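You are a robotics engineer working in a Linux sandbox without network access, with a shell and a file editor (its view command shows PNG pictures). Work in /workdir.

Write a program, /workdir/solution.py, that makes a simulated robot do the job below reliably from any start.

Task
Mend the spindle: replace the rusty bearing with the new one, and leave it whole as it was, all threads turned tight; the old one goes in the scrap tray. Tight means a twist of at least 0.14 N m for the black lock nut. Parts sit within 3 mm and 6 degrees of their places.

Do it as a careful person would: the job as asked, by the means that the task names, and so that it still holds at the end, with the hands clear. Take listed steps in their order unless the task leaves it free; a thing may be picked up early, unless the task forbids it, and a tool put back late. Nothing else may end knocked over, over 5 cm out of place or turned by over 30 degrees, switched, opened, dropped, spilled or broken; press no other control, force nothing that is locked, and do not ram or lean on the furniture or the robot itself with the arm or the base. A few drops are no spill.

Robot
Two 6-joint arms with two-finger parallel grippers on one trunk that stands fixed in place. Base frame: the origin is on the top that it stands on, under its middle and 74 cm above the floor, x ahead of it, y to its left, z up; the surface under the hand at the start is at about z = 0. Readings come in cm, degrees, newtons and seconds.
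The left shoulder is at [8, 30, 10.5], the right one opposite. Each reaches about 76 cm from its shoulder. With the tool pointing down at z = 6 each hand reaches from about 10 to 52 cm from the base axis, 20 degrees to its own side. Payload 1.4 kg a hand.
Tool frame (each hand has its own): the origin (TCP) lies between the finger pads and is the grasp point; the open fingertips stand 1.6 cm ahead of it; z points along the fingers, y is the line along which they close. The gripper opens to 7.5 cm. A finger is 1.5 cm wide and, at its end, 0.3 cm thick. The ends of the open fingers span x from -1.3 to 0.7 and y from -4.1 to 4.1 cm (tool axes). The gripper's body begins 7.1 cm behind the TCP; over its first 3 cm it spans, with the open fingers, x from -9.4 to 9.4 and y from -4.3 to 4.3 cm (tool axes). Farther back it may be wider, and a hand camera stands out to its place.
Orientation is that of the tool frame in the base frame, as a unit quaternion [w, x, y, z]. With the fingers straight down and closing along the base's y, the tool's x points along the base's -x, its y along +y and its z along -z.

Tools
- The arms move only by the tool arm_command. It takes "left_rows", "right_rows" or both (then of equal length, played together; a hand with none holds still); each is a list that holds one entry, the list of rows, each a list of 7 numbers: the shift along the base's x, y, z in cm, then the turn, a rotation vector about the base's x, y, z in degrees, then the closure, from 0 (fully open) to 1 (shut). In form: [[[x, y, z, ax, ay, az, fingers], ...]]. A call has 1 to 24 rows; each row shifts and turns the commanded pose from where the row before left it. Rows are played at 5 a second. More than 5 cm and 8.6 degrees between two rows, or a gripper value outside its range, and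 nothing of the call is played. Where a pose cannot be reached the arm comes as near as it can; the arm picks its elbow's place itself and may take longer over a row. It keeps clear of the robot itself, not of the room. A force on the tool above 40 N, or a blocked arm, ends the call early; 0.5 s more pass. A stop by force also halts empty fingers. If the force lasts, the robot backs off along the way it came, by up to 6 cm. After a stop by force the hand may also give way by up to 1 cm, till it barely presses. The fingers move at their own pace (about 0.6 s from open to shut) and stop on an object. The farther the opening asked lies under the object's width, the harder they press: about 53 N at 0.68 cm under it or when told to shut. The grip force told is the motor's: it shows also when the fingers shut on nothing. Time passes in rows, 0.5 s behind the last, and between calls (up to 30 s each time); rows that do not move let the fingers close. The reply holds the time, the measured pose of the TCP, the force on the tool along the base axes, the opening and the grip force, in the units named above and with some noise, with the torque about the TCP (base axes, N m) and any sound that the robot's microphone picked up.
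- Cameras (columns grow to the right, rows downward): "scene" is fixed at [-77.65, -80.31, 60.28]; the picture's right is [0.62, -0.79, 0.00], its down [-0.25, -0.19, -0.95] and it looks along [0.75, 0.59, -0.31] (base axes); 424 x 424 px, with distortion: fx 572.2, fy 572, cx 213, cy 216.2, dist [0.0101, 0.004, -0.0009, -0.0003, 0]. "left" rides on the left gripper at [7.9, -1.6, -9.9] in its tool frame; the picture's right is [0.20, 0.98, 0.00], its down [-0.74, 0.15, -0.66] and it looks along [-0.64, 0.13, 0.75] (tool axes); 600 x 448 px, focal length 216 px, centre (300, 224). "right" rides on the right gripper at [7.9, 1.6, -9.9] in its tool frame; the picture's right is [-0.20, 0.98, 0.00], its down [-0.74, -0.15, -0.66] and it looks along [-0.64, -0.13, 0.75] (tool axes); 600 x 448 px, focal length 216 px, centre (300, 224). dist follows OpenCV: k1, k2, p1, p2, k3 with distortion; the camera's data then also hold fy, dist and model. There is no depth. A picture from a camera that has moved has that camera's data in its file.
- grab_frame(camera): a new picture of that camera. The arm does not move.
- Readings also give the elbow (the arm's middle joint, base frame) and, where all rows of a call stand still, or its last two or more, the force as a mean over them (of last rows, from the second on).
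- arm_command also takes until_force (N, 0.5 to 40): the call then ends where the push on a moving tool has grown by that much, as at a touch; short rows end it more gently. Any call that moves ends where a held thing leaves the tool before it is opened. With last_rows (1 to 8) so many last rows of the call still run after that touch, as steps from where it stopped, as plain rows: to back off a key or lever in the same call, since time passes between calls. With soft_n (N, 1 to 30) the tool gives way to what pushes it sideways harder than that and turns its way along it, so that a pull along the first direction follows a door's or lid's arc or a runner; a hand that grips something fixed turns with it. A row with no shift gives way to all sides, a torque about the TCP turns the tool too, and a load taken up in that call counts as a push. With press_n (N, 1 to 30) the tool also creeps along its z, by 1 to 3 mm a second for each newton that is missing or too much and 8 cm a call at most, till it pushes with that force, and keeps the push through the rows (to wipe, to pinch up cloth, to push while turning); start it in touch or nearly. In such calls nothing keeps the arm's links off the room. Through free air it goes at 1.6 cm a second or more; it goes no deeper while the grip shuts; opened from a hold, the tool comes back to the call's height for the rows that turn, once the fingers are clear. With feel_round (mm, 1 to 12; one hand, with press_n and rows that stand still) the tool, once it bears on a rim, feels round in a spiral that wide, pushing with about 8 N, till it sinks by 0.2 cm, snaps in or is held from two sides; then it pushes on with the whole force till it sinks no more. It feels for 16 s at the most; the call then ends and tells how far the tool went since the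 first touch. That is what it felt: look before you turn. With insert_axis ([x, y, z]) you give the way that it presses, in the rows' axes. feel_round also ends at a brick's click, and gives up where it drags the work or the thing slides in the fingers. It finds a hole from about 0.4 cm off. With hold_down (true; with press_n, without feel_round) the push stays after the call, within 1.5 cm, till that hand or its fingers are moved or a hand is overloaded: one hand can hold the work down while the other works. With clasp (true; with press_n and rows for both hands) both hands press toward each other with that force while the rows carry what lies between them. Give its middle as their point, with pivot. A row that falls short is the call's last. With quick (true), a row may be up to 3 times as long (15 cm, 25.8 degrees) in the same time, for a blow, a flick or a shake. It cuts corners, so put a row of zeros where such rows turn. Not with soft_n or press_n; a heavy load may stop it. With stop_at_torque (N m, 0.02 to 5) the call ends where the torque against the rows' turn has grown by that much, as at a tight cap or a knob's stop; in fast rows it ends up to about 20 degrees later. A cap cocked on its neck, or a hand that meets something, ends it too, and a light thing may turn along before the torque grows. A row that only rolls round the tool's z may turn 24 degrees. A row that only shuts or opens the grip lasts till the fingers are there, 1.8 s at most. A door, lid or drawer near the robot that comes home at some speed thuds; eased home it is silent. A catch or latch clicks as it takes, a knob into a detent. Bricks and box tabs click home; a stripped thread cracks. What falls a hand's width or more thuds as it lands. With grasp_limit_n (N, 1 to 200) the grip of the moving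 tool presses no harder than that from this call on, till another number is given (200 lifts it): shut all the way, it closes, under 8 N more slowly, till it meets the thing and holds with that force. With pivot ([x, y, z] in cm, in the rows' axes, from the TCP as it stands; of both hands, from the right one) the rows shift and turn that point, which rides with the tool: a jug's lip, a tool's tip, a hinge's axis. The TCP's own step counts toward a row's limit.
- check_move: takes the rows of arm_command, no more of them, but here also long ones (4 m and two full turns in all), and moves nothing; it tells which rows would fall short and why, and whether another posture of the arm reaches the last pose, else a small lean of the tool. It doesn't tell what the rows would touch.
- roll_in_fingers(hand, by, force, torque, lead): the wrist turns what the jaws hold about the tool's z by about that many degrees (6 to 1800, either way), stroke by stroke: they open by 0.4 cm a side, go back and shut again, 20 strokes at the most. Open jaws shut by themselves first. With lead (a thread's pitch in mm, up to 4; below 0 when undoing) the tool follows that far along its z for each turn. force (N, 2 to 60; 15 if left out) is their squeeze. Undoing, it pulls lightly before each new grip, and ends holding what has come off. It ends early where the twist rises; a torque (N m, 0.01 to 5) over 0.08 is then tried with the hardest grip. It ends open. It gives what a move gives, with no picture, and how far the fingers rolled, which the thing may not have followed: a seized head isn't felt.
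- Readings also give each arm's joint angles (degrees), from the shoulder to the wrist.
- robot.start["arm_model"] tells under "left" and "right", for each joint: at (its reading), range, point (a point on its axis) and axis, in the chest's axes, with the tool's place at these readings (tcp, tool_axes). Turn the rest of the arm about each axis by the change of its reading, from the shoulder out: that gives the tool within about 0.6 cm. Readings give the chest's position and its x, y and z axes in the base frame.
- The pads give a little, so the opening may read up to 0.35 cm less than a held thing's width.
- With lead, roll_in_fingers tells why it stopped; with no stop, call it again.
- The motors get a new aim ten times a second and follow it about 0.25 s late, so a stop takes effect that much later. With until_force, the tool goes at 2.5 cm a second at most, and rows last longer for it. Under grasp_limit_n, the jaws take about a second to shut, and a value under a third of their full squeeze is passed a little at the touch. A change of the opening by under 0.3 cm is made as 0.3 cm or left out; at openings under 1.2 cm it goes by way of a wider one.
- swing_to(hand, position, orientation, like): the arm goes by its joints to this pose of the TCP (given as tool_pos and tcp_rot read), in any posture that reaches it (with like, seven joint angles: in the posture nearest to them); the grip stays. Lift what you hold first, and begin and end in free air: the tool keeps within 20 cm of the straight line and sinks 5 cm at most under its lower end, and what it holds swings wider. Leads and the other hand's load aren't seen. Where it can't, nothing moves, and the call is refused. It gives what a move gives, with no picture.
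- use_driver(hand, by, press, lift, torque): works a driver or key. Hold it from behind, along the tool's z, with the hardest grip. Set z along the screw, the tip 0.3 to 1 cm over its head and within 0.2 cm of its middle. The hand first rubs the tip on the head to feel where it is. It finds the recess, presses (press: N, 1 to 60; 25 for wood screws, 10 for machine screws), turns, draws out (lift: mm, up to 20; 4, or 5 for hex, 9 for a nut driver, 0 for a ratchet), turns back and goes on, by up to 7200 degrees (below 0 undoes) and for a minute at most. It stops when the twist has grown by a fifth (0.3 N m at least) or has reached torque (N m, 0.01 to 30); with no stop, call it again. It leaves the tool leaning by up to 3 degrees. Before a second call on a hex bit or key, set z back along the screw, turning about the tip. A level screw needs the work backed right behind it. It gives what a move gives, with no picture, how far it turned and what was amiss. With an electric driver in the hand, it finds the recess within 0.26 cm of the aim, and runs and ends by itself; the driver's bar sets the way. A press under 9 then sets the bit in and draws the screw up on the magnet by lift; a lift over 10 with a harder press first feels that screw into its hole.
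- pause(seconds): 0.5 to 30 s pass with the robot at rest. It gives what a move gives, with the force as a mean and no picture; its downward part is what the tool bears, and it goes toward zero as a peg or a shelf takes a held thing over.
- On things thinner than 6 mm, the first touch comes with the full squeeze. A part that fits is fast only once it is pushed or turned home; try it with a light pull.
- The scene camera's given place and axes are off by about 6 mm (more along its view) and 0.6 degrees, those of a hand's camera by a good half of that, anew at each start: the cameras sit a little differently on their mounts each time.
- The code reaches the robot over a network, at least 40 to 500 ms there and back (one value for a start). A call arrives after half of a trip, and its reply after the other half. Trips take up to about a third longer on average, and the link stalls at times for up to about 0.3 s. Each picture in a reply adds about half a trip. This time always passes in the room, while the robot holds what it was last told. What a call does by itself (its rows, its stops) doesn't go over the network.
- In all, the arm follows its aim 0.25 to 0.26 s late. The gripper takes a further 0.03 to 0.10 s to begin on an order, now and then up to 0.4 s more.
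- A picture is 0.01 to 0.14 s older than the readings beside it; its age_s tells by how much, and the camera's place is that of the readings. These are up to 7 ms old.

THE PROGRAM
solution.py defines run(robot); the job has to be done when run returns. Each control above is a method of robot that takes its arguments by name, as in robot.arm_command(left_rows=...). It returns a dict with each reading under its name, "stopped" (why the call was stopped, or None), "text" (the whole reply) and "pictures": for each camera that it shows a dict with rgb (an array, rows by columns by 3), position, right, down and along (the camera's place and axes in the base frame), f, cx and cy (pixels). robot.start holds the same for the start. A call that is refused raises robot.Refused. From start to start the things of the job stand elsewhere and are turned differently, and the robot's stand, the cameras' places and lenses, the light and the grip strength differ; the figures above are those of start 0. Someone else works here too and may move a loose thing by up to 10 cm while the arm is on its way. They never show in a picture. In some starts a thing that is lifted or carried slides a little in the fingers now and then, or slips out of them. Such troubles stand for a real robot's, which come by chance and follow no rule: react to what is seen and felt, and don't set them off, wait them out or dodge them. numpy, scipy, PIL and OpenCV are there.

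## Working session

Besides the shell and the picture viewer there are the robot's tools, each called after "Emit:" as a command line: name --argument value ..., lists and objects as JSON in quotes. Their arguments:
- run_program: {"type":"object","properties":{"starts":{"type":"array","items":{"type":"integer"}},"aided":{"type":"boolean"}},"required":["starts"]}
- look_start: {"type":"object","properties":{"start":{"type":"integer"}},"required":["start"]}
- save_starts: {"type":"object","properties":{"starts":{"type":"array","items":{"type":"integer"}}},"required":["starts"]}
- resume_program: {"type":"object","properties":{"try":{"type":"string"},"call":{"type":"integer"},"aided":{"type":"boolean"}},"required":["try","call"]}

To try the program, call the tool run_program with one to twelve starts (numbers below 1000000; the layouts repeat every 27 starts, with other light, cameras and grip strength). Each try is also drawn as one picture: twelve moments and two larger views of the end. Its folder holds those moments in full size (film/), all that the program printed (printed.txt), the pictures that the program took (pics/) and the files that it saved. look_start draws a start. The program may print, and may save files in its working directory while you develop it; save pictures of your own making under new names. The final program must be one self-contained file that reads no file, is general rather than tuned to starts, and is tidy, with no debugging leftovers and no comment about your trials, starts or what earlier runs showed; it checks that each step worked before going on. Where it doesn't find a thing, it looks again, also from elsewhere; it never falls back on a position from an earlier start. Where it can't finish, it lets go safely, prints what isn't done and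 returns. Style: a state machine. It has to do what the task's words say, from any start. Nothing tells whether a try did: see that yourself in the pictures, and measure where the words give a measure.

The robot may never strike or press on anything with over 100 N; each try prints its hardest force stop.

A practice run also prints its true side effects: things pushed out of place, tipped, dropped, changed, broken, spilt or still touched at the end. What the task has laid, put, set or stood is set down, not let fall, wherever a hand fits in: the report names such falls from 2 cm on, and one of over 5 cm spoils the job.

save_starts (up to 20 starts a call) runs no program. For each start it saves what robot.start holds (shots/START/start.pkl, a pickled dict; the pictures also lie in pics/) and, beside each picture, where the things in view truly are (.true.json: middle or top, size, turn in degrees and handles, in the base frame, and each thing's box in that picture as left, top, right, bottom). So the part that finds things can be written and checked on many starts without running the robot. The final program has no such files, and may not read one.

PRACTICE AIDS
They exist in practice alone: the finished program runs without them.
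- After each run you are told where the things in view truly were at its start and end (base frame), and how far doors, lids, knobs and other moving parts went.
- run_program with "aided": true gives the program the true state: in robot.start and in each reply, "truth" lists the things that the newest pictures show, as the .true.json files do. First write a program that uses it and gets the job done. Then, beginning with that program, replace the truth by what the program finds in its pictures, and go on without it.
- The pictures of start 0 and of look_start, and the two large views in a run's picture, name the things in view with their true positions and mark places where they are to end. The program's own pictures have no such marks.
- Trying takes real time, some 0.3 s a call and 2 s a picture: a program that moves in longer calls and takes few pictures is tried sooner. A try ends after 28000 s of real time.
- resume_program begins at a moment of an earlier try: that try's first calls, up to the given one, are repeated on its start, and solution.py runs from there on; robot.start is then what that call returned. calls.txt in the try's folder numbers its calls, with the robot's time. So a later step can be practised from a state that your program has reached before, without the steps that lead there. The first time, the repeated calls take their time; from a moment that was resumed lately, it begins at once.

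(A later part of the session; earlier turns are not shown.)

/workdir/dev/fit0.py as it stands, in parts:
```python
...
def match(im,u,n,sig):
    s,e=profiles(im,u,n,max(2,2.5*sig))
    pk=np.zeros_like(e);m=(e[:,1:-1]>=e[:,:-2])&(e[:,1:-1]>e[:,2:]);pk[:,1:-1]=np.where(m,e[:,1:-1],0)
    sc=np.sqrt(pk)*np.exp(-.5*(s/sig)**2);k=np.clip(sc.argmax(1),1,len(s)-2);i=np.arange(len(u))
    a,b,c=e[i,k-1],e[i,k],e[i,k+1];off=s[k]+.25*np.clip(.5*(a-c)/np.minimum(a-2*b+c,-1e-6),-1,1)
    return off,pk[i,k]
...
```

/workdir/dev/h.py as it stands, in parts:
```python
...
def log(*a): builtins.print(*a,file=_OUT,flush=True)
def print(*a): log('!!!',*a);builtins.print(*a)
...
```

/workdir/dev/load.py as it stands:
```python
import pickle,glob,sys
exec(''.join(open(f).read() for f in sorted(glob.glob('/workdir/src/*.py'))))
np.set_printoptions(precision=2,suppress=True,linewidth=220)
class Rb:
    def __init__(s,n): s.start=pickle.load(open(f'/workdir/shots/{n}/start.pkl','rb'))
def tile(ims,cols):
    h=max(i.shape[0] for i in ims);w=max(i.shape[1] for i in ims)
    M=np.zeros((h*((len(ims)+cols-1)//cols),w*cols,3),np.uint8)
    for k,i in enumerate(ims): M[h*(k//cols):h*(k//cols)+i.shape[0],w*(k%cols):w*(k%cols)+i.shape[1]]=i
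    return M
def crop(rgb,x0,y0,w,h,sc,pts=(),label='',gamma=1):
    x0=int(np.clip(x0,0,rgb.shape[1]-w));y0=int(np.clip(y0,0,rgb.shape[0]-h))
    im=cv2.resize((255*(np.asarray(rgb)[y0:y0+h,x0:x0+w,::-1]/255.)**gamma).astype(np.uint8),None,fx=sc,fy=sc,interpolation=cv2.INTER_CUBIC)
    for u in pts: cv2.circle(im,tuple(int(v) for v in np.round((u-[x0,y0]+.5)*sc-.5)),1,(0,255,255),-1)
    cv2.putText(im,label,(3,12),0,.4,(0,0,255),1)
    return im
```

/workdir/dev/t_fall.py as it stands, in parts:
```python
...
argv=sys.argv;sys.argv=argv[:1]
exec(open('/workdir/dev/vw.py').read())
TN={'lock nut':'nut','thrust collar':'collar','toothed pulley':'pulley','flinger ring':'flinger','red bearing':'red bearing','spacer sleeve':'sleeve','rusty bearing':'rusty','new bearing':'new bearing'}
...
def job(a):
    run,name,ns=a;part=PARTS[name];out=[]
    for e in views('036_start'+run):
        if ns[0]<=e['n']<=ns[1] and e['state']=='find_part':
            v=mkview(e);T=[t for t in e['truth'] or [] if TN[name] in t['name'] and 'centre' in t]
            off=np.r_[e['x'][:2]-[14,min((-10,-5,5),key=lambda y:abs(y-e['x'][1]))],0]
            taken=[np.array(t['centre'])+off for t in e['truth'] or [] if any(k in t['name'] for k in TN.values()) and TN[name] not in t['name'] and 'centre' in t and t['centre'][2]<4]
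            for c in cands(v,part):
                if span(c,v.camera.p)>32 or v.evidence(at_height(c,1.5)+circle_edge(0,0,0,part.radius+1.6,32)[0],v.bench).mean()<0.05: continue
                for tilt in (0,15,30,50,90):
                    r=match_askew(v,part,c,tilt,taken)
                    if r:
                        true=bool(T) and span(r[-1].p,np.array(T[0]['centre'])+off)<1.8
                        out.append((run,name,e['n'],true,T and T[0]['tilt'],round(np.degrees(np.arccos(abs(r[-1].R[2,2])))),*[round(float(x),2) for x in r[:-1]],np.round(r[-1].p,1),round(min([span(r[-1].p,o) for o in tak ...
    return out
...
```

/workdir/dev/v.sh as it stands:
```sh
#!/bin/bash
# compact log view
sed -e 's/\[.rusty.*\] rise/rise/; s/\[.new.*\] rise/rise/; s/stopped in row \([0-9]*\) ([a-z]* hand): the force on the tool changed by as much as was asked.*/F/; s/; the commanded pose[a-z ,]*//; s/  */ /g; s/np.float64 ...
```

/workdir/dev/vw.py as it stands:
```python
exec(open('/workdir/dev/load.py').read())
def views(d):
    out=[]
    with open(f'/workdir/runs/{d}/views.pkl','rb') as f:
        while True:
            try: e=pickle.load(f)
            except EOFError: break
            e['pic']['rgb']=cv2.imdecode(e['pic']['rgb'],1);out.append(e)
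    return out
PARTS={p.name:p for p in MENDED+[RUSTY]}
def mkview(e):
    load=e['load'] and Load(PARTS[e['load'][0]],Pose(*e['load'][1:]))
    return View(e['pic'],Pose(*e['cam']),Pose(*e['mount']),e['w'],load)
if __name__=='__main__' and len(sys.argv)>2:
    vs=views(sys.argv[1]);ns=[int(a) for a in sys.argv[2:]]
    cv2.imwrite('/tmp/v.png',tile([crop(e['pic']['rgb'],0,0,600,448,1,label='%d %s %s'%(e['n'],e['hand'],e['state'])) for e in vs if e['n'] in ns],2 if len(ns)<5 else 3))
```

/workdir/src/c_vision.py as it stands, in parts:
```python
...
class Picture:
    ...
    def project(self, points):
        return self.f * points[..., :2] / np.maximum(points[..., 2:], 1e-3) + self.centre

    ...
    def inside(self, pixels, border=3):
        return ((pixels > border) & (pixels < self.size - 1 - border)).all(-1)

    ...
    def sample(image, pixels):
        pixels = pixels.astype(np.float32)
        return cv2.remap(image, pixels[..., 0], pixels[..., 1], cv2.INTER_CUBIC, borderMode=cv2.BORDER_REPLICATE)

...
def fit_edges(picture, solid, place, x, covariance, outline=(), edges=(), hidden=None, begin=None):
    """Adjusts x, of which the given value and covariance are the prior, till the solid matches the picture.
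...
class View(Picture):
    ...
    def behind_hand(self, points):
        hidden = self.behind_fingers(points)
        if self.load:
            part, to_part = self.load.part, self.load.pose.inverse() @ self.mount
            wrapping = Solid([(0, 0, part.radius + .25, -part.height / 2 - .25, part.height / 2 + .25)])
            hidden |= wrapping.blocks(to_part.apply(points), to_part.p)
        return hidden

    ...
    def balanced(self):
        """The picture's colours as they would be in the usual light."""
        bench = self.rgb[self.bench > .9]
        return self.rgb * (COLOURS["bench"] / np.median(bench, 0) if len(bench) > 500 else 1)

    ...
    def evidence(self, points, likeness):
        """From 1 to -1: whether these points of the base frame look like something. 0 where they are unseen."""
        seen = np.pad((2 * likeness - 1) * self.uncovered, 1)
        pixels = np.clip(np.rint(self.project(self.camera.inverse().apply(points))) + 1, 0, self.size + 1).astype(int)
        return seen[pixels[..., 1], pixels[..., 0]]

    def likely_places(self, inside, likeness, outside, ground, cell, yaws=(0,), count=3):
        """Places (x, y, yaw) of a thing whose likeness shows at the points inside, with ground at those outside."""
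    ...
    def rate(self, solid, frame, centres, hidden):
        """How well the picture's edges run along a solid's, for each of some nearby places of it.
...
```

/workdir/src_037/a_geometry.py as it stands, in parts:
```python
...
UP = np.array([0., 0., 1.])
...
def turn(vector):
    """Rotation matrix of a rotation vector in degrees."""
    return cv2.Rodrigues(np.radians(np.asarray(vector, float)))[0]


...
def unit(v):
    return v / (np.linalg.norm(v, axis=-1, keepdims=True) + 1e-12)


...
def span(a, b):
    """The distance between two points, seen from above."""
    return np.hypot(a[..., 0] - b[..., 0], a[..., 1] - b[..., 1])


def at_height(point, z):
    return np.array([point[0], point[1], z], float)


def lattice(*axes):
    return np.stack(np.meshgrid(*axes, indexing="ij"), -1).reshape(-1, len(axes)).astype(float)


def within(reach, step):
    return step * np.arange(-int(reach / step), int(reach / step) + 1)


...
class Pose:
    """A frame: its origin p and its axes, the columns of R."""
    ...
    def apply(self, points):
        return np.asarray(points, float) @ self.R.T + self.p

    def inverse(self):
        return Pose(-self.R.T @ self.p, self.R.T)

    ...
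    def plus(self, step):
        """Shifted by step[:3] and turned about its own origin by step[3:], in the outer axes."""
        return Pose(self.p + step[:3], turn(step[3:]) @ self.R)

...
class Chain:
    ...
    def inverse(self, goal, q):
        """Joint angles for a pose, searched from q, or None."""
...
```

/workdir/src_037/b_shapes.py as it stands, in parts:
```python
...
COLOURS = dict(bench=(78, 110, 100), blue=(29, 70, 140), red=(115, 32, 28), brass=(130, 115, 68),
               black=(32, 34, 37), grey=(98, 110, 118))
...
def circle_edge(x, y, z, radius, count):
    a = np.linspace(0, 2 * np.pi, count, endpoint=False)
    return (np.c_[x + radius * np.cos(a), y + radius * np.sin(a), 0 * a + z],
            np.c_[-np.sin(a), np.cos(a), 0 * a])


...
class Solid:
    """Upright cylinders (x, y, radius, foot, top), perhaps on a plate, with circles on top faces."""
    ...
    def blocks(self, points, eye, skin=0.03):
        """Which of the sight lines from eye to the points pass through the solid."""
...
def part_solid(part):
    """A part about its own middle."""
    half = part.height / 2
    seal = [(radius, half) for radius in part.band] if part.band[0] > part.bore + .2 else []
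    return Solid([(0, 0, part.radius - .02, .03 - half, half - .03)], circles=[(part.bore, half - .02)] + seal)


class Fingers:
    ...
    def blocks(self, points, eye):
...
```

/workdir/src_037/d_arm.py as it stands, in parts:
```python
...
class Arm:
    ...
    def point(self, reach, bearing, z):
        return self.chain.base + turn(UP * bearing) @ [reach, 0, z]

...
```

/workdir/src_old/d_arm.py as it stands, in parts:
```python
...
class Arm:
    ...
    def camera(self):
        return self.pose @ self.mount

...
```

Emit:
resume_program --try "037_start103" --call 417 --aided true

```text
start 103: the program ran to its end; ended at 1170 s after 143 calls; force stops 0; side effects: rj body1 was pushed out of place; picture: runs/039_start103/film.png
truly, at the start (base frame, cm): new bearing middle [23.7, 15.6, 0.7], turned -34.0 degrees; steel spacer sleeve middle [14.0, 5.0, 9.3], turned -90.0 degrees; red bearing middle [14.0, 5.0, 10.6], turned -90.0 degrees; black flinger ring middle [14.0, 5.0, 11.7], turned -90.0 degrees; toothed pulley middle [14.0, 5.0, 12.9], turned -90.0 degrees; brass thrust collar middle [14.0, 5.0, 14.1], turned -90.0 degrees; black lock nut middle [14.0, 5.0, 15.2], turned -90.0 degrees; rusty bearing middle [14.0, 5.0, 7.9], turned -90.0 degrees; scrap top [21.0, -25.0, 0.4], turned -90.0 degrees; yellow-marked valve body middle [34.5, -43.0, 2.5], turned -90.0 degrees; leaflet middle [41.6, 13.9, 13.3], turned -93.0 degrees; scrap tray middle [21.0, -25.0, 1.5], turned -90.0 degrees; oil can middle [47.0, 50.0, 9.3], turned -90.0 degrees
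truly, at the end (base frame, cm): new bearing middle [14.0, 5.0, 7.9], turned -66.0 degrees; steel spacer sleeve middle [14.0, 5.0, 9.3], turned -91.0 degrees; red bearing middle [14.0, 5.0, 10.6], turned -2.0 degrees; black flinger ring middle [14.0, 5.0, 11.7], turned -87.0 degrees; toothed pulley middle [14.0, 5.0, 12.9], turned -83.0 degrees; brass thrust collar middle [24.0, 28.7, 1.6], turned -88.0 degrees; black lock nut middle [26.5, 43.3, 0.6], turned -92.0 degrees; rusty bearing middle [20.3, -25.5, 1.1], turned 175.0 degrees; scrap top [21.0, -25.0, 0.4], turned -90.0 degrees; scrap tray middle [21.0, -25.0, 1.5], turned -90.0 degrees; yellow-marked valve body middle [32.8, -40.6, 2.5], turned -54.0 degrees; leaflet middle [41.6, 13.9, 13.3], turned -93.0 degrees; oil can middle [47.0, 50.0, 9.3], turned -90.0 degrees
pick: the thrust collar is not where it was
pick: the thrust collar is not where it was
pick: the fingers missed the thrust collar
pick: the fingers missed the thrust collar
pick: the thrust collar is not where it was
pick: the fingers missed the thrust collar
Not done: the thrust collar is not on the spindle; the lock nut is not on the spindle; the lock nut has not been tightened.
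```

```bash
cd /workdir; dev/v.sh runs/039_start103/log.txt | grep "match" | cut -c1-130; echo ---; python3 - <<'E'
import re,glob,numpy as np,collections
D=collections.defaultdict(list)
for f in glob.glob('runs/03[58]_*/log.txt')+glob.glob('runs/026_*/log.txt')+glob.glob('runs/021_*/log.txt'):
    st=None
    for l in open(f):
        if l.startswith('=='): st=l.split()[1]
        m=re.match(r'\s+match (\d+) (\w+ \w+) \[(.*?)\] from.*rate ([\d.]+) sup ([\d.]+)/(\d+)',l)
        if m: D[(st,m[2])].append((float(m[4]),float(m[5]),float(m[3].split()[2])))
for k in sorted(D):
    a=np.array(D[k]);print(k,len(a),'rate min/5%',a[:,0].min(),np.percentile(a[:,0],5).round(2),'sup',a[:,1].min(),np.percentile(a[:,1],5).round(2),'z',a[:,2].min(),a[:,2].max())
E
```

```text
 match 457 thrust collar [39.08 -47.97 -0.03] from [39.04 -47.88 0.] rate 0.60 sup 0.39/89 true [24. 28.7 1.2] tilt 90
 match 460 thrust collar None from [39.08 -47.97 -0.03] rate 0.08 sup 0.39/89 true [24. 28.7 1.2] tilt 90
 match 496 thrust collar [38.88 -47.75 0.01] from [38.78 -47.74 0.] rate 0.61 sup 0.43/89 true [24. 28.7 1.2] tilt 90
 match 499 thrust collar None from [38.88 -47.75 0.01] rate 0.13 sup 0.43/89 true [24. 28.7 1.2] tilt 90
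 match 503 thrust collar [37.14 -44.34 0.14] from [36.26 -44.61 0.] rate 0.62 sup 0.40/88 true [24. 28.7 1.2] tilt 90
 match 506 thrust collar [37.85 -45.24 0.12] from [37.14 -44.34 0.14] rate 0.65 sup 0.45/88 true [24. 28.7 1.2] tilt 90
 match 508 thrust collar [37.04 -44.89 -0.01] from [37.85 -45.24 0.12] rate 0.51 sup 0.42/88 true [24. 28.7 1.2] tilt 90
 match 520 thrust collar [36.99 -44.39 -0.01] from [37.04 -44.89 -0.01] rate 0.67 sup 0.37/89 true [24. 28.7 1.2] tilt 90
 match 522 thrust collar [36.44 -43.96 -0.4] from [36.99 -44.39 -0.01] rate 0.50 sup 0.47/88 true [24. 28.7 1.2] tilt 90
 match 537 thrust collar [36.81 -43.32 -0.68] from [36.44 -43.96 -0.4] rate 0.64 sup 0.47/89 true [24. 28.7 1.2] tilt 90
 match 539 thrust collar None from [36.81 -43.32 -0.68] rate 0.45 sup 0.47/89 true [24. 28.7 1.2] tilt 90
 match 543 thrust collar [36.02 -43.07 -0.1] from [35.15 -43.1 0.] rate 0.68 sup 0.38/88 true [24. 28.7 1.2] tilt 90
 match 546 thrust collar [36.49 -43.24 -0.08] from [36.02 -43.07 -0.1] rate 0.66 sup 0.44/88 true [24. 28.7 1.2] tilt 90
 match 548 thrust collar [35.94 -42.82 -0.34] from [36.49 -43.24 -0.08] rate 0.49 sup 0.45/89 true [24. 28.7 1.2] tilt 90
---
('calibrate', 'new bearing') 34 rate min/5% 0.75 0.79 sup 0.51 0.61 z -0.34 0.08
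('find_part', 'flinger ring') 1 rate min/5% 0.81 0.81 sup 0.72 0.72 z -0.62 -0.62
('find_part', 'lock nut') 2 rate min/5% 0.32 0.34 sup 0.43 0.44 z -0.04 -0.02
('find_part', 'new bearing') 10 rate min/5% 0.8 0.81 sup 0.63 0.65 z -0.25 0.07
('find_part', 'red bearing') 2 rate min/5% 0.8 0.81 sup 0.58 0.59 z -0.36 -0.0
('find_part', 'spacer sleeve') 5 rate min/5% 0.35 0.41 sup 0.41 0.46 z -0.29 -0.0
('find_part', 'thrust collar') 2 rate min/5% 0.87 0.87 sup 0.74 0.74 z -0.2 -0.15
('find_part', 'toothed pulley') 2 rate min/5% 0.88 0.88 sup 0.86 0.86 z -0.27 0.07
('park', 'flinger ring') 37 rate min/5% 0.77 0.79 sup 0.65 0.67 z -0.39 0.14
('park', 'lock nut') 37 rate min/5% 0.72 0.74 sup 0.57 0.6 z -0.47 0.13
('park', 'new bearing') 8 rate min/5% 0.79 0.79 sup 0.67 0.67 z -0.44 0.45
('park', 'red bearing') 36 rate min/5% 0.8 0.81 sup 0.37 0.54 z -0.3 0.37
('park', 'spacer sleeve') 37 rate min/5% 0.69 0.72 sup 0.48 0.5 z -0.56 0.17
('park', 'thrust collar') 37 rate min/5% 0.81 0.82 sup 0.47 0.62 z -0.42 0.12
('park', 'toothed pulley') 37 rate min/5% 0.85 0.88 sup 0.67 0.72 z -0.35 0.23
('pick', 'flinger ring') 73 rate min/5% 0.77 0.78 sup 0.61 0.64 z -0.58 0.11
('pick', 'lock nut') 74 rate min/5% 0.69 0.74 sup 0.49 0.56 z -0.57 0.08
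('pick', 'new bearing') 102 rate min/5% 0.76 0.78 sup 0.59 0.62 z -0.51 0.47
('pick', 'red bearing') 73 rate min/5% 0.79 0.8 sup 0.54 0.57 z -0.43 0.27
('pick', 'spacer sleeve') 79 rate min/5% 0.66 0.69 sup 0.49 0.54 z -0.65 0.38
('pick', 'thrust collar') 74 rate min/5% 0.76 0.8 sup 0.41 0.65 z -0.46 0.17
('pick', 'toothed pulley') 75 rate min/5% 0.85 0.86 sup 0.64 0.66 z -0.46 0.18
('scrap', 'rusty bearing') 37 rate min/5% 0.81 0.81 sup 0.65 0.74 z -0.08 0.63
```

```bash
cd /workdir; cat > dev/t_ask.py <<'E'
import sys,time
argv=sys.argv;sys.argv=argv[:1]
exec(open('/workdir/dev/vw.py').read())
TN={'lock nut':'nut','thrust collar':'collar','toothed pulley':'pulley','flinger ring':'flinger','red bearing':'red bearing','spacer sleeve':'sleeve','rusty bearing':'rusty','new bearing':'new bearing'}
def colour(self, part, pose):
        points = self.camera.inverse().apply(pose.apply(circle_edge(0,0, part.height/2, np.mean(part.band), 36)[0]))
        pixels = self.project(points[~self.behind_hand(points)])
        if self.inside(pixels).sum() < 6:
            return 9
        seen = np.median(self.sample(self.balanced.astype(np.float32), pixels[self.inside(pixels)][None])[0], 0)
        ratios = {name: np.log((seen.clip(0) + 15) / np.add(colour, 15)) for name, colour in COLOURS.items()}
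        misses = {name: np.hypot(np.linalg.norm(r - r.mean()), .3 * r.mean()) for name, r in ratios.items()}
        return misses[part.colour] - min(misses.values())
def passes(part, pose, margin, points, eye):
    half, to_part = part.height / 2 + margin, pose.inverse()
    return Solid([(0, 0, part.radius + margin, -half, half)]).blocks(to_part.apply(points), to_part.apply(eye))
def halo(self,part,pose,known):
    eye=self.camera.p
    floor=lattice(within(8,.25),within(8,.25),[0])+eye+(pose.p-eye)*eye[2]/(eye[2]-pose.p[2])
    ring=floor[passes(part,pose,1.,floor,eye)&~passes(part,pose,.35,floor,eye)]
    free=~known.blocks(ring,eye)
    ev=self.evidence(ring[free],self.bench)
    return ev.sum()/max(np.abs(ev).sum(),1),np.abs(ev).sum()/len(ring)
def match(self, part, point, tilt):
    solid, frame, eye = part_solid(part), self.camera.inverse(), self.camera.p
    lean=turn([0,tilt,0])
    height=lean[2,2]*part.height/2+(lean[0,2]*part.radius if tilt else 1.2)
    middle=eye+(point-eye)*(eye[2]-height)/(eye[2]-point[2])
    poses=[Pose(middle,turn(UP*b)@lean) for b in range(0,360,15 if tilt else 360)]
    poses=[p for p in poses if p.R[:,2]@unit(eye-middle)>0]
    shifts=lattice(within(1.8,.2),within(1.8,.2),[0])
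    scores=np.array([self.rate(solid,frame@p,shifts@p.R,self.behind_hand) for p in poses])
    k,j=np.unravel_index(scores.argmax(),scores.shape)
    if scores.max()<.45: return None
    moved = lambda x: poses[k].plus(np.r_[shifts[j]+x[:3], poses[k].R[:, :2] @ x[3:]])
    fit = fit_edges(self, solid, lambda x: frame @ moved(x), np.zeros(5), np.diag([.3, .3, .3, 8, 8]) ** 2, (), (2, 1.5, 1.2, 1, 1), self.behind_hand)
    pose=moved(fit.x)
    return scores.max(),self.rate(solid, frame @ pose, np.zeros((1,3)), self.behind_hand)[0],fit.support,fit.count,pose
def cands(self,part):
    face = circle_edge(0, 0, part.height, np.mean(part.band), 12)[0]
    around = circle_edge(0, 0, part.height / 2, part.radius + 1.3, 16)[0]
    return self.likely_places(face, 1 - self.bench, around, self.bench, .5, count=16)
def job(a):
    run,name,ns=a;part=PARTS[name];out=[];seen={}
    for e in views(run):
        for t in e['truth'] or []:
            for p in PARTS.values():
                if TN[p.name] in t['name'] and 'centre' in t: seen[p]=t
        if ns[0]<=e['n']<=ns[1] and e['state'] in('find_part','pick'):
            v=mkview(e);T=[t for t in e['truth'] or [] if TN[name] in t['name'] and 'centre' in t];t0=time.process_time()
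            off=np.r_[e['x'][:2]-[14,min((-10,-5,5),key=lambda y:abs(y-e['x'][1]))],0]
            places={p:np.array(t['centre'])+off for p,t in seen.items() if p is not part and t['centre'][2]<4}
            known=Solid([(*pl[:2],p.radius+.5,-1,p.height+.5) for p,pl in places.items()]+[(*e['x'][:2],8.5,-1,1.5),(*e['x'][:2],3.6,0,16)])
            for c in cands(v,part):
                c=at_height(c,part.height/2)
                isl=v.evidence(c+circle_edge(0,0,0,part.radius+1.6,32)[0],v.bench).mean()
                if span(c,v.camera.p)>34 or isl<-.1: continue
                for tilt in (0,15,30,50,90):
                    r=match(v,part,c,tilt)
                    if r:
                        pose=r[-1]
                        true=bool(T) and span(pose.p,np.array(T[0]['centre'])+off)<1.8
                        h=halo(v,part,pose,known)
                        out.append(dict(run=run[9:],name=name.split()[-1 if 'bear' not in name else 0],n=e['n'],true=true,T=T[0]['tilt'] if T else None,t0=tilt,tilt=round(np.degrees(np.arccos(abs(pose.R[2,2])))),r0=r[0],rate=r[1],sup=r[2],cnt=r[3],isl=isl,halo=h[0],hs=h[1],col=colour(v,part,pose),face=pose.R[:,2]@unit(v.camera.p-pose.p),dist=span(pose.p,v.camera.p),z=pose.p[2],dz=pose.p[2]-T[0]['centre'][2] if true else 0,other=min([span(pose.p,o) for o in places.values()]+[99]),sp=span(pose.p,e['x']),p=np.round(pose.p[:2])))
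            if T: out.append(dict(run=run[9:],name=name,n=e['n'],inview=1,cpu=time.process_time()-t0))
    return out
if __name__=='__main__':
    from multiprocessing import Pool
    cv2.setNumThreads(1)
    L=(('15','lock nut',(100,109)),('15','toothed pulley',(162,167)),('15','spacer sleeve',(213,220)),('9','flinger ring',(143,148)),('9','thrust collar',(103,112)),('22','thrust collar',(175,186)),('22','flinger ring',(221,226)),('25','flinger ring',(155,160)),('25','red bearing',(174,230)),('12','toothed pulley',(165,220)),('6','spacer sleeve',(195,203)),('20','spacer sleeve',(432,439)),('20','new bearing',(288,296)),('22','lock nut',(92,130)),('2','new bearing',(300,350)),('4','spacer sleeve',(213,222)))
    L=[('039_start103','thrust collar',(0,999))]+[('036_start'+a,b,c) for a,b,c in L]
    with Pool(2) as p: R=sum(p.map(job,L,1),[])
    pickle.dump(R,open('/tmp/ask.pkl','wb'))
E
cat > dev/t_ask2.py <<'E'
import pickle,numpy as np
R=pickle.load(open('/tmp/ask.pkl','rb'));print(len(R),'cpu',np.percentile([r['cpu'] for r in R if 'cpu' in r],[50,100]))
K='run name n T t0 tilt r0 rate sup cnt isl halo hs col face dist dz other sp p'.split()
def show(r): print(*[('%.2f'%r[k]).replace('0.','.') if isinstance(r[k],(float,np.floating)) and k not in('dist','other','sp') else round(r[k],1) if k in('dist','other','sp') else r[k] for k in K])
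print(*K)
best={};fb={}
for r in R:
    key=r['run'],r['name'],r['n']
    if r.get('true') and r['sup']>best.get(key,{'sup':0})['sup']: best[key]=r
    if r.get('true')==False and r['sup']>.5 and r['rate']>.55 and r['halo']>0 and r['other']>1.2 and r['sup']>fb.get(key,{'sup':0})['sup']: fb[key]=r
for r in best.values():
    if r['run']!='103' or r['n']<480: show(r)
print('FALSE')
for r in fb.values(): show(r)
E
time python3 dev/t_ask.py && python3 dev/t_ask2.py
```

```text
2437 cpu [2.25866462 5.98985296]
run name n T t0 tilt r0 rate sup cnt isl halo hs col face dist dz other sp p
103 collar 415 90 90 88 .47 .74 .82 62 .72 1.00 .67 .00 .32 8.9 -.01 14.8 25.6 [24. 29.]
103 collar 421 90 90 90 .69 .70 .81 89 1.00 1.00 1.00 .00 .49 14.8 .06 14.7 25.8 [24. 29.]
103 collar 423 90 90 89 .59 .67 .79 89 1.00 1.00 1.00 .00 .39 9.6 -.04 14.8 25.6 [24. 29.]
103 collar 425 90 90 89 .58 .77 .90 63 .66 1.00 .69 .00 .39 11.7 .02 15.1 25.3 [23. 29.]
103 collar 442 90 90 84 .60 .64 .86 91 1.00 1.00 1.00 .00 .02 6.6 .01 14.7 25.8 [24. 29.]
103 collar 446 90 90 89 .60 .67 .83 89 1.00 1.00 1.00 .00 .34 9.6 .00 14.8 25.7 [24. 29.]
103 collar 448 90 90 90 .45 .47 .81 89 1.00 1.00 1.00 .00 .30 23.4 .01 14.7 25.8 [24. 29.]
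103 collar 450 90 90 89 .58 .58 .84 89 1.00 1.00 1.00 .00 .19 8.3 -.00 15.0 25.5 [24. 29.]
15 nut 104 152 30 27 .67 .75 .85 65 .59 1.00 .59 .00 .72 7.9 .05 3.6 19.7 [19. 14.]
15 nut 108 152 30 32 .69 .71 .80 97 .74 1.00 .69 .00 .46 16.7 -.06 3.5 19.5 [19. 14.]
15 pulley 166 22 15 21 .80 .88 .86 100 .41 1.00 .60 .00 .66 13.0 -.24 3.8 15.1 [15. 10.]
9 ring 147 30 15 25 .64 .81 .81 64 .56 1.00 .50 .00 .82 11.2 -.46 3.0 30.6 [26. 23.]
9 collar 107 0 15 18 .46 .71 .54 89 .13 .00 .00 .00 .61 21.5 -.91 13.8 4.7 [13. -1.]
22 collar 179 0 15 13 .66 .84 .64 66 .75 1.00 .08 .00 .78 12.4 -1.04 1.4 13.9 [23. 16.]
22 collar 183 0 0 3 .82 .83 .91 88 .96 1.00 .29 .00 .82 18.7 -.07 1.4 14.1 [23. 16.]
22 collar 185 0 50 54 .85 .84 .89 88 1.00 1.00 .41 .00 .91 13.6 -.26 1.6 14.2 [23. 17.]
25 ring 159 153 15 24 .69 .77 .80 94 .31 .92 .48 .00 .83 11.9 -.39 4.6 38.2 [23. 42.]
25 red 182 90 90 89 .58 .59 .79 179 .54 1.00 .44 .91 .03 11.8 .05 9.9 9.1 [12. 13.]
25 red 207 90 90 89 .69 .68 .60 179 .20 1.00 .31 .19 .61 19.2 -.02 10.4 9.1 [11. 13.]
25 red 211 90 90 89 .71 .74 .89 179 .51 1.00 .66 .91 .02 7.2 -.01 10.5 9.2 [11. 13.]
12 pulley 173 90 90 90 .54 .55 .73 114 1.00 1.00 1.00 .08 .17 8.7 -.24 15.3 14.4 [ 2. 13.]
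12 pulley 202 90 90 90 .72 .80 .83 90 .62 1.00 .60 .10 .41 14.3 .06 15.1 14.8 [ 2. 14.]
6 sleeve 199 90 90 88 .56 .63 .69 90 .50 1.00 .73 .05 .45 8.2 .02 3.2 17.7 [16. 12.]
20 sleeve 436 90 30 36 .50 .52 .67 91 .62 .90 .41 .04 .55 27.0 -.16 2.7 28.4 [33. 26.]
20 new 292 14 50 47 .74 .76 .58 178 .46 .99 .44 .00 .85 7.4 .58 2.7 16.8 [22. 20.]
20 new 296 14 15 14 .81 .85 .88 191 .59 .98 .46 .00 .67 12.4 -.10 2.5 16.9 [22. 20.]
4 sleeve 218 0 0 1 .88 .87 .74 85 .69 .98 .41 .00 .89 10.8 .07 0.3 19.2 [11.  9.]
FALSE
103 collar 415 90 90 86 .64 .63 .75 89 .13 .04 .98 .28 .09 21.0 0 11.4 36.2 [34. 35.]
103 collar 417 90 50 55 .53 .59 .76 92 .14 1.00 .03 .47 .01 16.8 0 26.7 6.2 [11. -0.]
103 collar 419 90 90 90 .50 .64 .74 92 .37 .39 .65 .42 .01 21.5 0 37.0 18.6 [-4.  2.]
103 collar 421 90 50 49 .59 .76 .77 92 .12 .20 .80 .33 .01 21.1 0 27.3 19.9 [31. 16.]
103 collar 423 90 50 55 .70 .79 .73 92 .06 .01 .99 .32 .01 18.7 0 24.7 21.3 [30. 19.]
103 collar 425 90 0 5 .69 .65 .55 88 .97 1.00 .54 .53 .81 14.5 0 1.7 39.1 [25. 43.]
103 collar 427 90 90 87 .58 .62 .71 91 .49 .25 .96 .36 .02 3.1 0 21.9 35.9 [ 5. 40.]
103 collar 430 90 30 37 .71 .87 .96 84 .09 .01 .78 .11 .01 32.0 0 34.9 65.4 [ 18. -60.]
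103 collar 434 90 50 57 .63 .76 .83 92 .22 .03 .97 .34 .01 25.6 0 20.4 22.6 [32. -9.]
103 collar 436 90 90 87 .61 .65 .77 90 .41 .25 .96 .38 .02 2.8 0 21.2 45.9 [  5. -40.]
103 collar 439 90 50 57 .61 .77 .85 93 .20 .01 .98 .36 .01 31.9 0 21.5 22.8 [33. -8.]
103 collar 442 90 50 56 .52 .68 .75 92 .01 .23 .89 .46 .01 16.2 0 19.9 26.6 [11. 31.]
103 collar 444 90 50 47 .53 .70 .76 93 .09 .04 .95 .44 .01 21.9 0 29.5 21.2 [ 4. 24.]
103 collar 446 90 50 56 .67 .82 .97 93 .43 .54 .53 .27 .01 29.3 0 25.6 17.5 [30. -2.]
103 collar 450 90 50 52 .52 .63 .62 92 .29 .22 .98 .43 .01 18.5 0 26.5 17.5 [11. 22.]
103 collar 453 90 30 42 .46 .70 .84 92 .19 .04 .97 .28 .01 30.2 0 28.7 34.2 [ 45. -10.]
103 collar 455 90 50 49 .65 .80 .97 96 .18 1.00 .36 .47 .00 25.8 0 24.5 8.2 [11. -3.]
103 collar 457 90 50 59 .71 .85 .73 92 .21 .11 .74 .36 .02 30.8 0 31.0 16.4 [31.  4.]
103 collar 460 90 30 32 .70 .72 .81 88 .09 .09 .75 .48 .01 22.1 0 38.4 69.5 [ 27. -63.]
103 collar 464 90 30 37 .64 .82 .92 89 .14 .09 .73 .25 .02 22.6 0 40.4 70.4 [ 42. -60.]
103 collar 467 90 90 88 .63 .59 .77 92 .16 1.00 .12 .45 .01 15.5 0 36.1 6.2 [9. 9.]
103 collar 469 90 90 86 .52 .60 .77 91 .35 .00 .96 .38 .01 2.2 0 14.8 26.7 [  6. -21.]
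103 collar 471 90 50 53 .78 .80 .76 93 .19 .04 .97 .31 .01 25.2 0 21.7 18.6 [29. -6.]
103 collar 473 90 50 50 .60 .61 .84 88 .35 .40 .46 .00 .00 26.3 0 24.5 54.6 [ 34. -46.]
103 collar 475 90 50 47 .64 .56 .51 89 .05 .01 .67 .77 .10 31.8 0 36.3 67.2 [ 33. -59.]
103 collar 477 90 90 87 .53 .63 .77 91 .42 .00 .96 .40 .01 3.4 0 21.2 45.3 [  4. -39.]
103 collar 480 90 50 54 .70 .79 .82 92 .03 .30 .75 .32 .01 17.1 0 19.2 25.5 [31. 25.]
103 collar 482 90 0 5 .71 .67 .55 88 .91 1.00 .54 .53 .81 14.5 0 1.7 39.1 [25. 43.]
103 collar 484 90 50 49 .60 .78 .80 92 .04 .17 .77 .32 .01 21.3 0 27.8 19.6 [31. 16.]
103 collar 486 90 90 87 .61 .61 .74 91 .34 .15 .87 .39 .02 1.5 0 20.7 34.9 [ 6. 39.]
103 collar 489 90 90 86 .51 .63 .73 91 .40 .12 .99 .43 .01 3.4 0 29.8 17.1 [ 7. 21.]
103 collar 492 90 50 54 .62 .67 .76 91 .02 .02 .98 .40 .01 16.8 0 13.5 39.6 [ 10. -34.]
103 collar 494 90 50 49 .64 .84 .94 95 .27 1.00 .12 .46 .01 23.2 0 23.2 8.0 [16. -3.]
103 collar 496 90 50 56 .62 .71 .79 92 .31 .41 .62 .31 .01 25.9 0 23.7 27.8 [38. -9.]
103 collar 499 90 30 31 .69 .69 .80 92 .20 .10 1.00 .48 .01 22.5 0 38.6 69.7 [ 28. -63.]
103 collar 503 90 30 36 .65 .86 .87 86 -.09 .04 .71 .16 .01 22.2 0 39.4 69.7 [ 40. -60.]
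103 collar 506 90 30 29 .75 .72 .85 91 .14 .06 .84 .47 .01 25.1 0 38.1 69.2 [ 27. -63.]
103 collar 520 90 30 28 .71 .71 .79 91 .12 .04 .90 .49 .01 25.0 0 38.3 69.5 [ 26. -63.]
103 collar 537 90 30 27 .72 .71 .79 92 .18 .08 .93 .50 .01 26.0 0 38.5 69.6 [ 27. -63.]
103 collar 543 90 30 28 .77 .78 .91 74 .19 .04 .70 .50 .01 26.3 0 38.4 69.5 [ 26. -63.]
103 collar 546 90 30 27 .73 .70 .86 92 .20 .09 .99 .48 .01 26.5 0 38.4 69.5 [ 27. -63.]
15 nut 106 152 90 88 .63 .66 .74 98 .23 1.00 .09 .19 .02 15.1 0 22.7 5.6 [ 9. -8.]
15 nut 108 152 50 50 .61 .70 .84 98 -.01 1.00 .17 .07 .02 21.0 0 11.5 8.0 [12.  3.]
15 pulley 166 22 90 89 .51 .60 .77 114 .25 .01 .99 .00 .02 24.6 0 16.3 34.0 [36. 21.]
15 sleeve 217 53 90 88 .63 .61 .78 91 .23 1.00 .03 .00 .03 15.0 0 11.6 6.5 [ 9. -0.]
15 sleeve 219 53 50 53 .54 .58 .82 91 .01 1.00 .05 .01 .02 17.2 0 20.4 5.9 [ 11. -10.]
9 collar 107 0 50 51 .54 .80 .72 93 .18 1.00 .17 .42 .01 20.8 0 9.8 7.6 [17.  2.]
9 collar 109 0 50 48 .54 .76 .80 93 .02 .02 .98 .33 .01 28.4 0 26.6 17.7 [ 30. -13.]
9 collar 111 0 90 85 .56 .63 .72 90 .43 .25 .98 .38 .02 3.2 0 6.3 26.0 [ 7. 20.]
22 collar 179 0 90 84 .59 .67 .75 89 .14 .01 .98 .29 .09 22.5 0 22.2 36.4 [35. 35.]
22 collar 181 0 50 48 .58 .75 .75 93 .07 .07 .95 .33 .01 28.3 0 19.7 17.8 [30. -3.]
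22 collar 183 0 90 87 .69 .64 .77 90 .38 .05 .90 .45 .02 2.2 0 17.8 17.2 [ 7. 21.]
22 collar 185 0 50 47 .79 .79 .91 91 .14 .19 .46 .31 .02 31.8 0 18.5 17.7 [31. -2.]
25 ring 159 153 90 86 .51 .79 .92 120 .06 .04 .98 .13 .01 25.3 0 13.9 38.1 [38. 34.]
25 red 178 90 30 43 .50 .79 .82 181 .05 .15 .98 .83 .02 29.7 0 15.1 14.5 [28. -1.]
25 red 180 90 50 55 .54 .65 .91 180 .07 1.00 .08 .97 .02 16.4 0 16.3 5.8 [11. -0.]
25 red 182 90 50 56 .53 .75 .88 181 .10 1.00 .01 .96 .02 20.6 0 5.1 5.6 [19.  8.]
25 red 184 90 90 89 .72 .75 .87 180 .00 1.00 .09 .96 .02 20.4 0 15.2 5.2 [10.  3.]
25 red 186 90 90 80 .60 .78 .88 180 .11 .06 .98 .87 .02 24.7 0 13.3 37.9 [38. 35.]
25 red 188 90 90 85 .50 .80 .89 113 .50 .26 .54 .96 .02 3.0 0 13.3 31.7 [11. 36.]
25 red 190 90 90 88 .78 .81 .93 160 .44 .67 .51 .88 .02 0.9 0 13.8 34.4 [ 9. 38.]
25 red 195 90 30 44 .46 .86 .97 181 .16 .09 .72 .83 .01 30.7 0 72.8 66.2 [ 31. -60.]
25 red 197 90 50 60 .71 .83 .86 180 .01 .08 .97 .85 .02 25.1 0 17.5 15.2 [27. -4.]
25 red 199 90 50 44 .68 .80 .85 181 .23 .01 .74 .89 .02 24.8 0 77.5 67.9 [ -2. -61.]
25 red 202 90 50 50 .56 .82 .90 180 .21 1.00 .18 .90 .02 20.2 0 18.3 8.0 [12. -3.]
25 red 205 90 50 48 .72 .77 .87 180 -.05 .02 .98 .97 .02 20.6 0 16.7 33.2 [ 6. 37.]
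25 red 207 90 50 58 .54 .74 .82 180 .24 .14 .90 .95 .02 14.2 0 4.3 18.6 [13. 23.]
25 red 209 90 50 54 .75 .80 .83 180 .08 .19 .98 .86 .02 20.6 0 13.4 33.9 [34. 32.]
25 red 211 90 50 57 .66 .77 .84 180 .30 .28 .74 .87 .02 25.1 0 16.2 27.0 [33. 25.]
25 red 213 90 50 53 .73 .76 .82 180 .22 .16 .90 .95 .02 17.0 0 4.6 18.0 [12. 22.]
25 red 216 90 30 42 .54 .79 .84 180 .09 .17 .71 .84 .02 26.9 0 29.6 29.3 [ 40. -11.]
25 red 218 90 50 49 .70 .84 .89 180 .18 1.00 .29 .92 .02 23.9 0 18.1 8.3 [13. -4.]
25 red 224 90 50 51 .54 .71 .82 180 .06 .01 .63 .91 .02 22.4 0 48.7 39.6 [ 10. -35.]
25 red 227 90 90 81 .66 .80 .86 181 .13 .08 .98 .87 .01 24.8 0 13.5 38.0 [38. 35.]
25 red 229 90 30 42 .48 .74 .58 180 .19 .21 .98 .39 .02 31.0 0 13.7 48.1 [43. 44.]
12 pulley 173 90 90 89 .50 .55 .80 114 .03 .08 .92 .02 .02 23.6 0 27.5 12.0 [ 3. -2.]
12 pulley 175 90 50 46 .46 .64 .76 115 .13 .18 .88 .00 .02 27.1 0 12.6 17.7 [31.  5.]
12 pulley 177 90 50 51 .68 .69 .76 114 .19 .13 .86 .00 .03 19.8 0 6.1 23.1 [32. 19.]
12 pulley 181 90 90 88 .62 .72 .84 96 .41 .56 .55 .02 .03 1.8 0 16.8 35.1 [ 6. 39.]
12 pulley 184 90 50 56 .61 .68 .70 115 .09 .09 .98 .00 .02 29.9 0 20.2 18.7 [30. -3.]
12 pulley 186 90 50 50 .52 .64 .70 115 .45 .28 .80 .00 .02 27.3 0 20.6 19.0 [30. -4.]
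12 pulley 190 90 90 87 .60 .72 .82 97 .45 .53 .57 .03 .03 0.5 0 43.2 27.2 [  5. -21.]
12 pulley 193 90 50 47 .57 .80 .63 87 .23 .31 .55 .11 .01 24.4 0 76.2 64.4 [ 19. -60.]
12 pulley 196 90 0 4 .83 .83 .62 113 .81 .80 .62 .47 .80 15.9 0 1.2 20.2 [14. 25.]
12 pulley 198 90 50 54 .53 .57 .77 115 .20 1.00 .10 .03 .02 21.7 0 15.0 5.8 [10.  9.]
12 pulley 200 90 50 53 .65 .69 .74 114 -.07 .16 .77 .00 .03 16.4 0 10.4 27.6 [33. 24.]
12 pulley 207 90 50 58 .56 .79 .86 114 .12 .08 1.00 .00 .03 13.4 0 48.4 35.2 [ 14. -31.]
12 pulley 209 90 50 49 .53 .65 .72 115 .23 1.00 .37 .00 .02 21.4 0 22.9 9.4 [16. -4.]
12 pulley 211 90 90 88 .68 .74 .78 114 .38 1.00 .01 .01 .02 23.5 0 18.7 5.9 [17. -0.]
12 pulley 213 90 90 81 .59 .77 .76 115 .00 .06 1.00 .00 .02 29.9 0 28.4 32.5 [44. -5.]
12 pulley 215 90 50 56 .63 .83 .85 114 .06 .03 1.00 .00 .03 14.3 0 40.2 26.6 [ 14. -22.]
12 pulley 220 90 50 52 .64 .66 .71 116 .00 .15 .98 .00 .02 29.7 0 16.1 18.4 [31.  1.]
6 sleeve 199 90 50 43 .48 .64 .75 91 .04 .30 .69 .00 .02 22.8 0 5.1 22.1 [32.  8.]
6 sleeve 201 90 50 54 .54 .62 .81 91 .07 1.00 .05 .00 .03 16.1 0 14.3 5.9 [ 11. -10.]
20 sleeve 436 90 90 85 .63 .66 .83 90 .62 1.00 .72 .03 .55 27.8 0 1.6 29.5 [33. 27.]
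20 sleeve 438 90 50 54 .50 .63 .86 91 .17 1.00 .05 .01 .03 16.7 0 24.5 5.9 [10.  0.]
20 new 292 14 15 15 .88 .88 .90 165 .46 .98 .45 .00 .88 6.9 0 2.3 16.9 [22. 20.]
20 new 296 14 30 30 .60 .59 .65 173 .62 .97 .31 .76 .01 23.4 0 4.0 29.7 [29. 31.]
22 nut 97 None 90 90 .62 .65 .76 98 .15 1.00 .09 .13 .02 18.5 0 19.5 5.3 [10.  2.]
22 nut 99 None 50 55 .50 .57 .78 98 .07 1.00 .10 .20 .02 16.2 0 20.2 5.9 [11.  0.]
22 nut 101 None 90 86 .53 .65 .70 97 .47 .37 .97 .02 .02 3.2 0 17.6 16.4 [ 7. 20.]
22 nut 103 None 50 46 .64 .68 .66 97 .10 1.00 .00 .26 .08 28.2 0 22.9 9.9 [14. -5.]
22 nut 105 None 0 0 .86 .87 .74 97 1.00 1.00 .47 .13 .85 14.8 0 1.3 14.2 [23. 16.]
22 nut 107 None 90 88 .72 .66 .82 98 .17 .08 .99 .00 .02 20.4 0 21.1 35.2 [33. 35.]
22 nut 109 None 30 38 .54 .77 .84 99 .18 .01 .85 .00 .01 31.7 0 58.4 65.4 [-0. 69.]
22 nut 112 None 30 37 .55 .67 .69 99 .09 .17 .95 .05 .02 30.4 0 74.3 63.7 [ 19. -59.]
22 nut 114 None 50 49 .64 .76 .84 98 .17 1.00 .33 .12 .02 20.3 0 20.5 8.4 [16. -3.]
22 nut 116 None 50 43 .63 .82 .93 100 .00 .13 .69 .00 .01 32.3 0 75.5 67.2 [ 34. -59.]
22 nut 118 None 50 50 .63 .73 .84 98 .25 1.00 .08 .13 .02 20.8 0 21.5 7.6 [12. -2.]
22 nut 121 None 90 87 .60 .65 .70 97 .52 .32 .96 .00 .02 3.2 0 59.1 46.2 [  5. -40.]
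22 nut 124 None 50 46 .67 .76 .84 98 .23 1.00 .22 .13 .02 23.6 0 7.5 8.5 [17. 13.]
22 nut 126 None 50 47 .49 .64 .79 98 .06 .11 .94 .21 .02 21.4 0 20.4 20.3 [ 5. 23.]
22 nut 128 None 90 77 .47 .85 .95 101 .06 .12 .56 .15 .01 34.7 0 33.0 47.4 [47. 39.]
22 nut 130 None 50 55 .65 .71 .93 100 .25 .18 .66 .25 .01 25.5 0 13.6 27.9 [32. 27.]
2 new 306 None 90 88 .72 .77 .85 193 .13 1.00 .09 .71 .03 14.0 0 22.5 5.0 [10. -8.]
2 new 308 None 90 88 .76 .81 .84 193 .18 1.00 .06 .69 .03 13.3 0 22.4 5.0 [10. -8.]
2 new 310 None 50 49 .58 .83 .88 193 .21 1.00 .25 .62 .02 20.5 0 13.5 8.3 [12.  2.]
2 new 312 None 90 86 .62 .71 .85 193 .26 1.00 .17 .71 .02 22.7 0 16.4 7.4 [10.  0.]
2 new 314 None 90 88 .75 .75 .85 193 .34 .00 .99 .78 .02 22.3 0 9.4 39.7 [36. 28.]
2 new 318 None 90 86 .49 .71 .82 192 .41 .16 .91 .67 .03 2.8 0 23.6 45.4 [ 5. 39.]
2 new 321 None 50 57 .74 .81 .82 193 .06 .05 .99 .78 .02 22.6 0 23.9 16.2 [ 29. -12.]
2 new 323 None 50 60 .51 .83 .82 193 .12 .07 .98 .85 .03 13.2 0 50.8 35.9 [ 25. -40.]
2 new 325 None 50 54 .77 .88 .83 193 .12 .05 .98 .84 .03 17.7 0 42.8 28.6 [ 26. -32.]
2 new 328 None 90 86 .75 .76 .82 192 .41 .39 .75 .68 .03 2.1 0 52.8 34.7 [  5. -39.]
2 new 331 None 90 87 .62 .73 .86 183 .35 .50 .67 .65 .03 1.8 0 36.0 17.8 [  6. -21.]
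2 new 334 None 15 5 .75 .87 .69 192 .58 1.00 .56 .70 .73 19.0 0 1.5 23.1 [22. 16.]
2 new 336 None 50 47 .68 .84 .88 193 .23 1.00 .46 .69 .02 24.1 0 11.6 9.0 [13.  3.]
2 new 338 None 0 4 .71 .74 .51 190 .85 .87 .72 .77 .88 10.7 0 1.5 35.4 [26. 28.]
2 new 340 None 0 8 .64 .69 .55 193 .79 .80 .71 .78 .63 22.2 0 1.8 34.2 [25. 27.]
2 new 342 None 90 87 .54 .64 .76 193 .12 .48 .98 .71 .02 21.0 0 6.8 27.5 [ 8. 21.]
2 new 345 None 50 51 .75 .77 .71 193 .14 .17 .98 .78 .02 23.9 0 37.1 33.0 [ 45. -19.]
2 new 347 None 50 53 .62 .72 .87 193 -.09 1.00 .01 .69 .02 20.7 0 24.0 5.9 [ 11. -10.]
4 sleeve 218 0 90 88 .62 .55 .80 92 .23 1.00 .04 .00 .02 24.9 0 10.0 6.5 [10. -5.]
4 sleeve 220 0 50 55 .52 .63 .81 91 .12 1.00 .05 .02 .03 15.9 0 17.6 6.0 [ 12. -15.]
real	3m40.618s
user	6m39.712s
sys	0m1.459s
```

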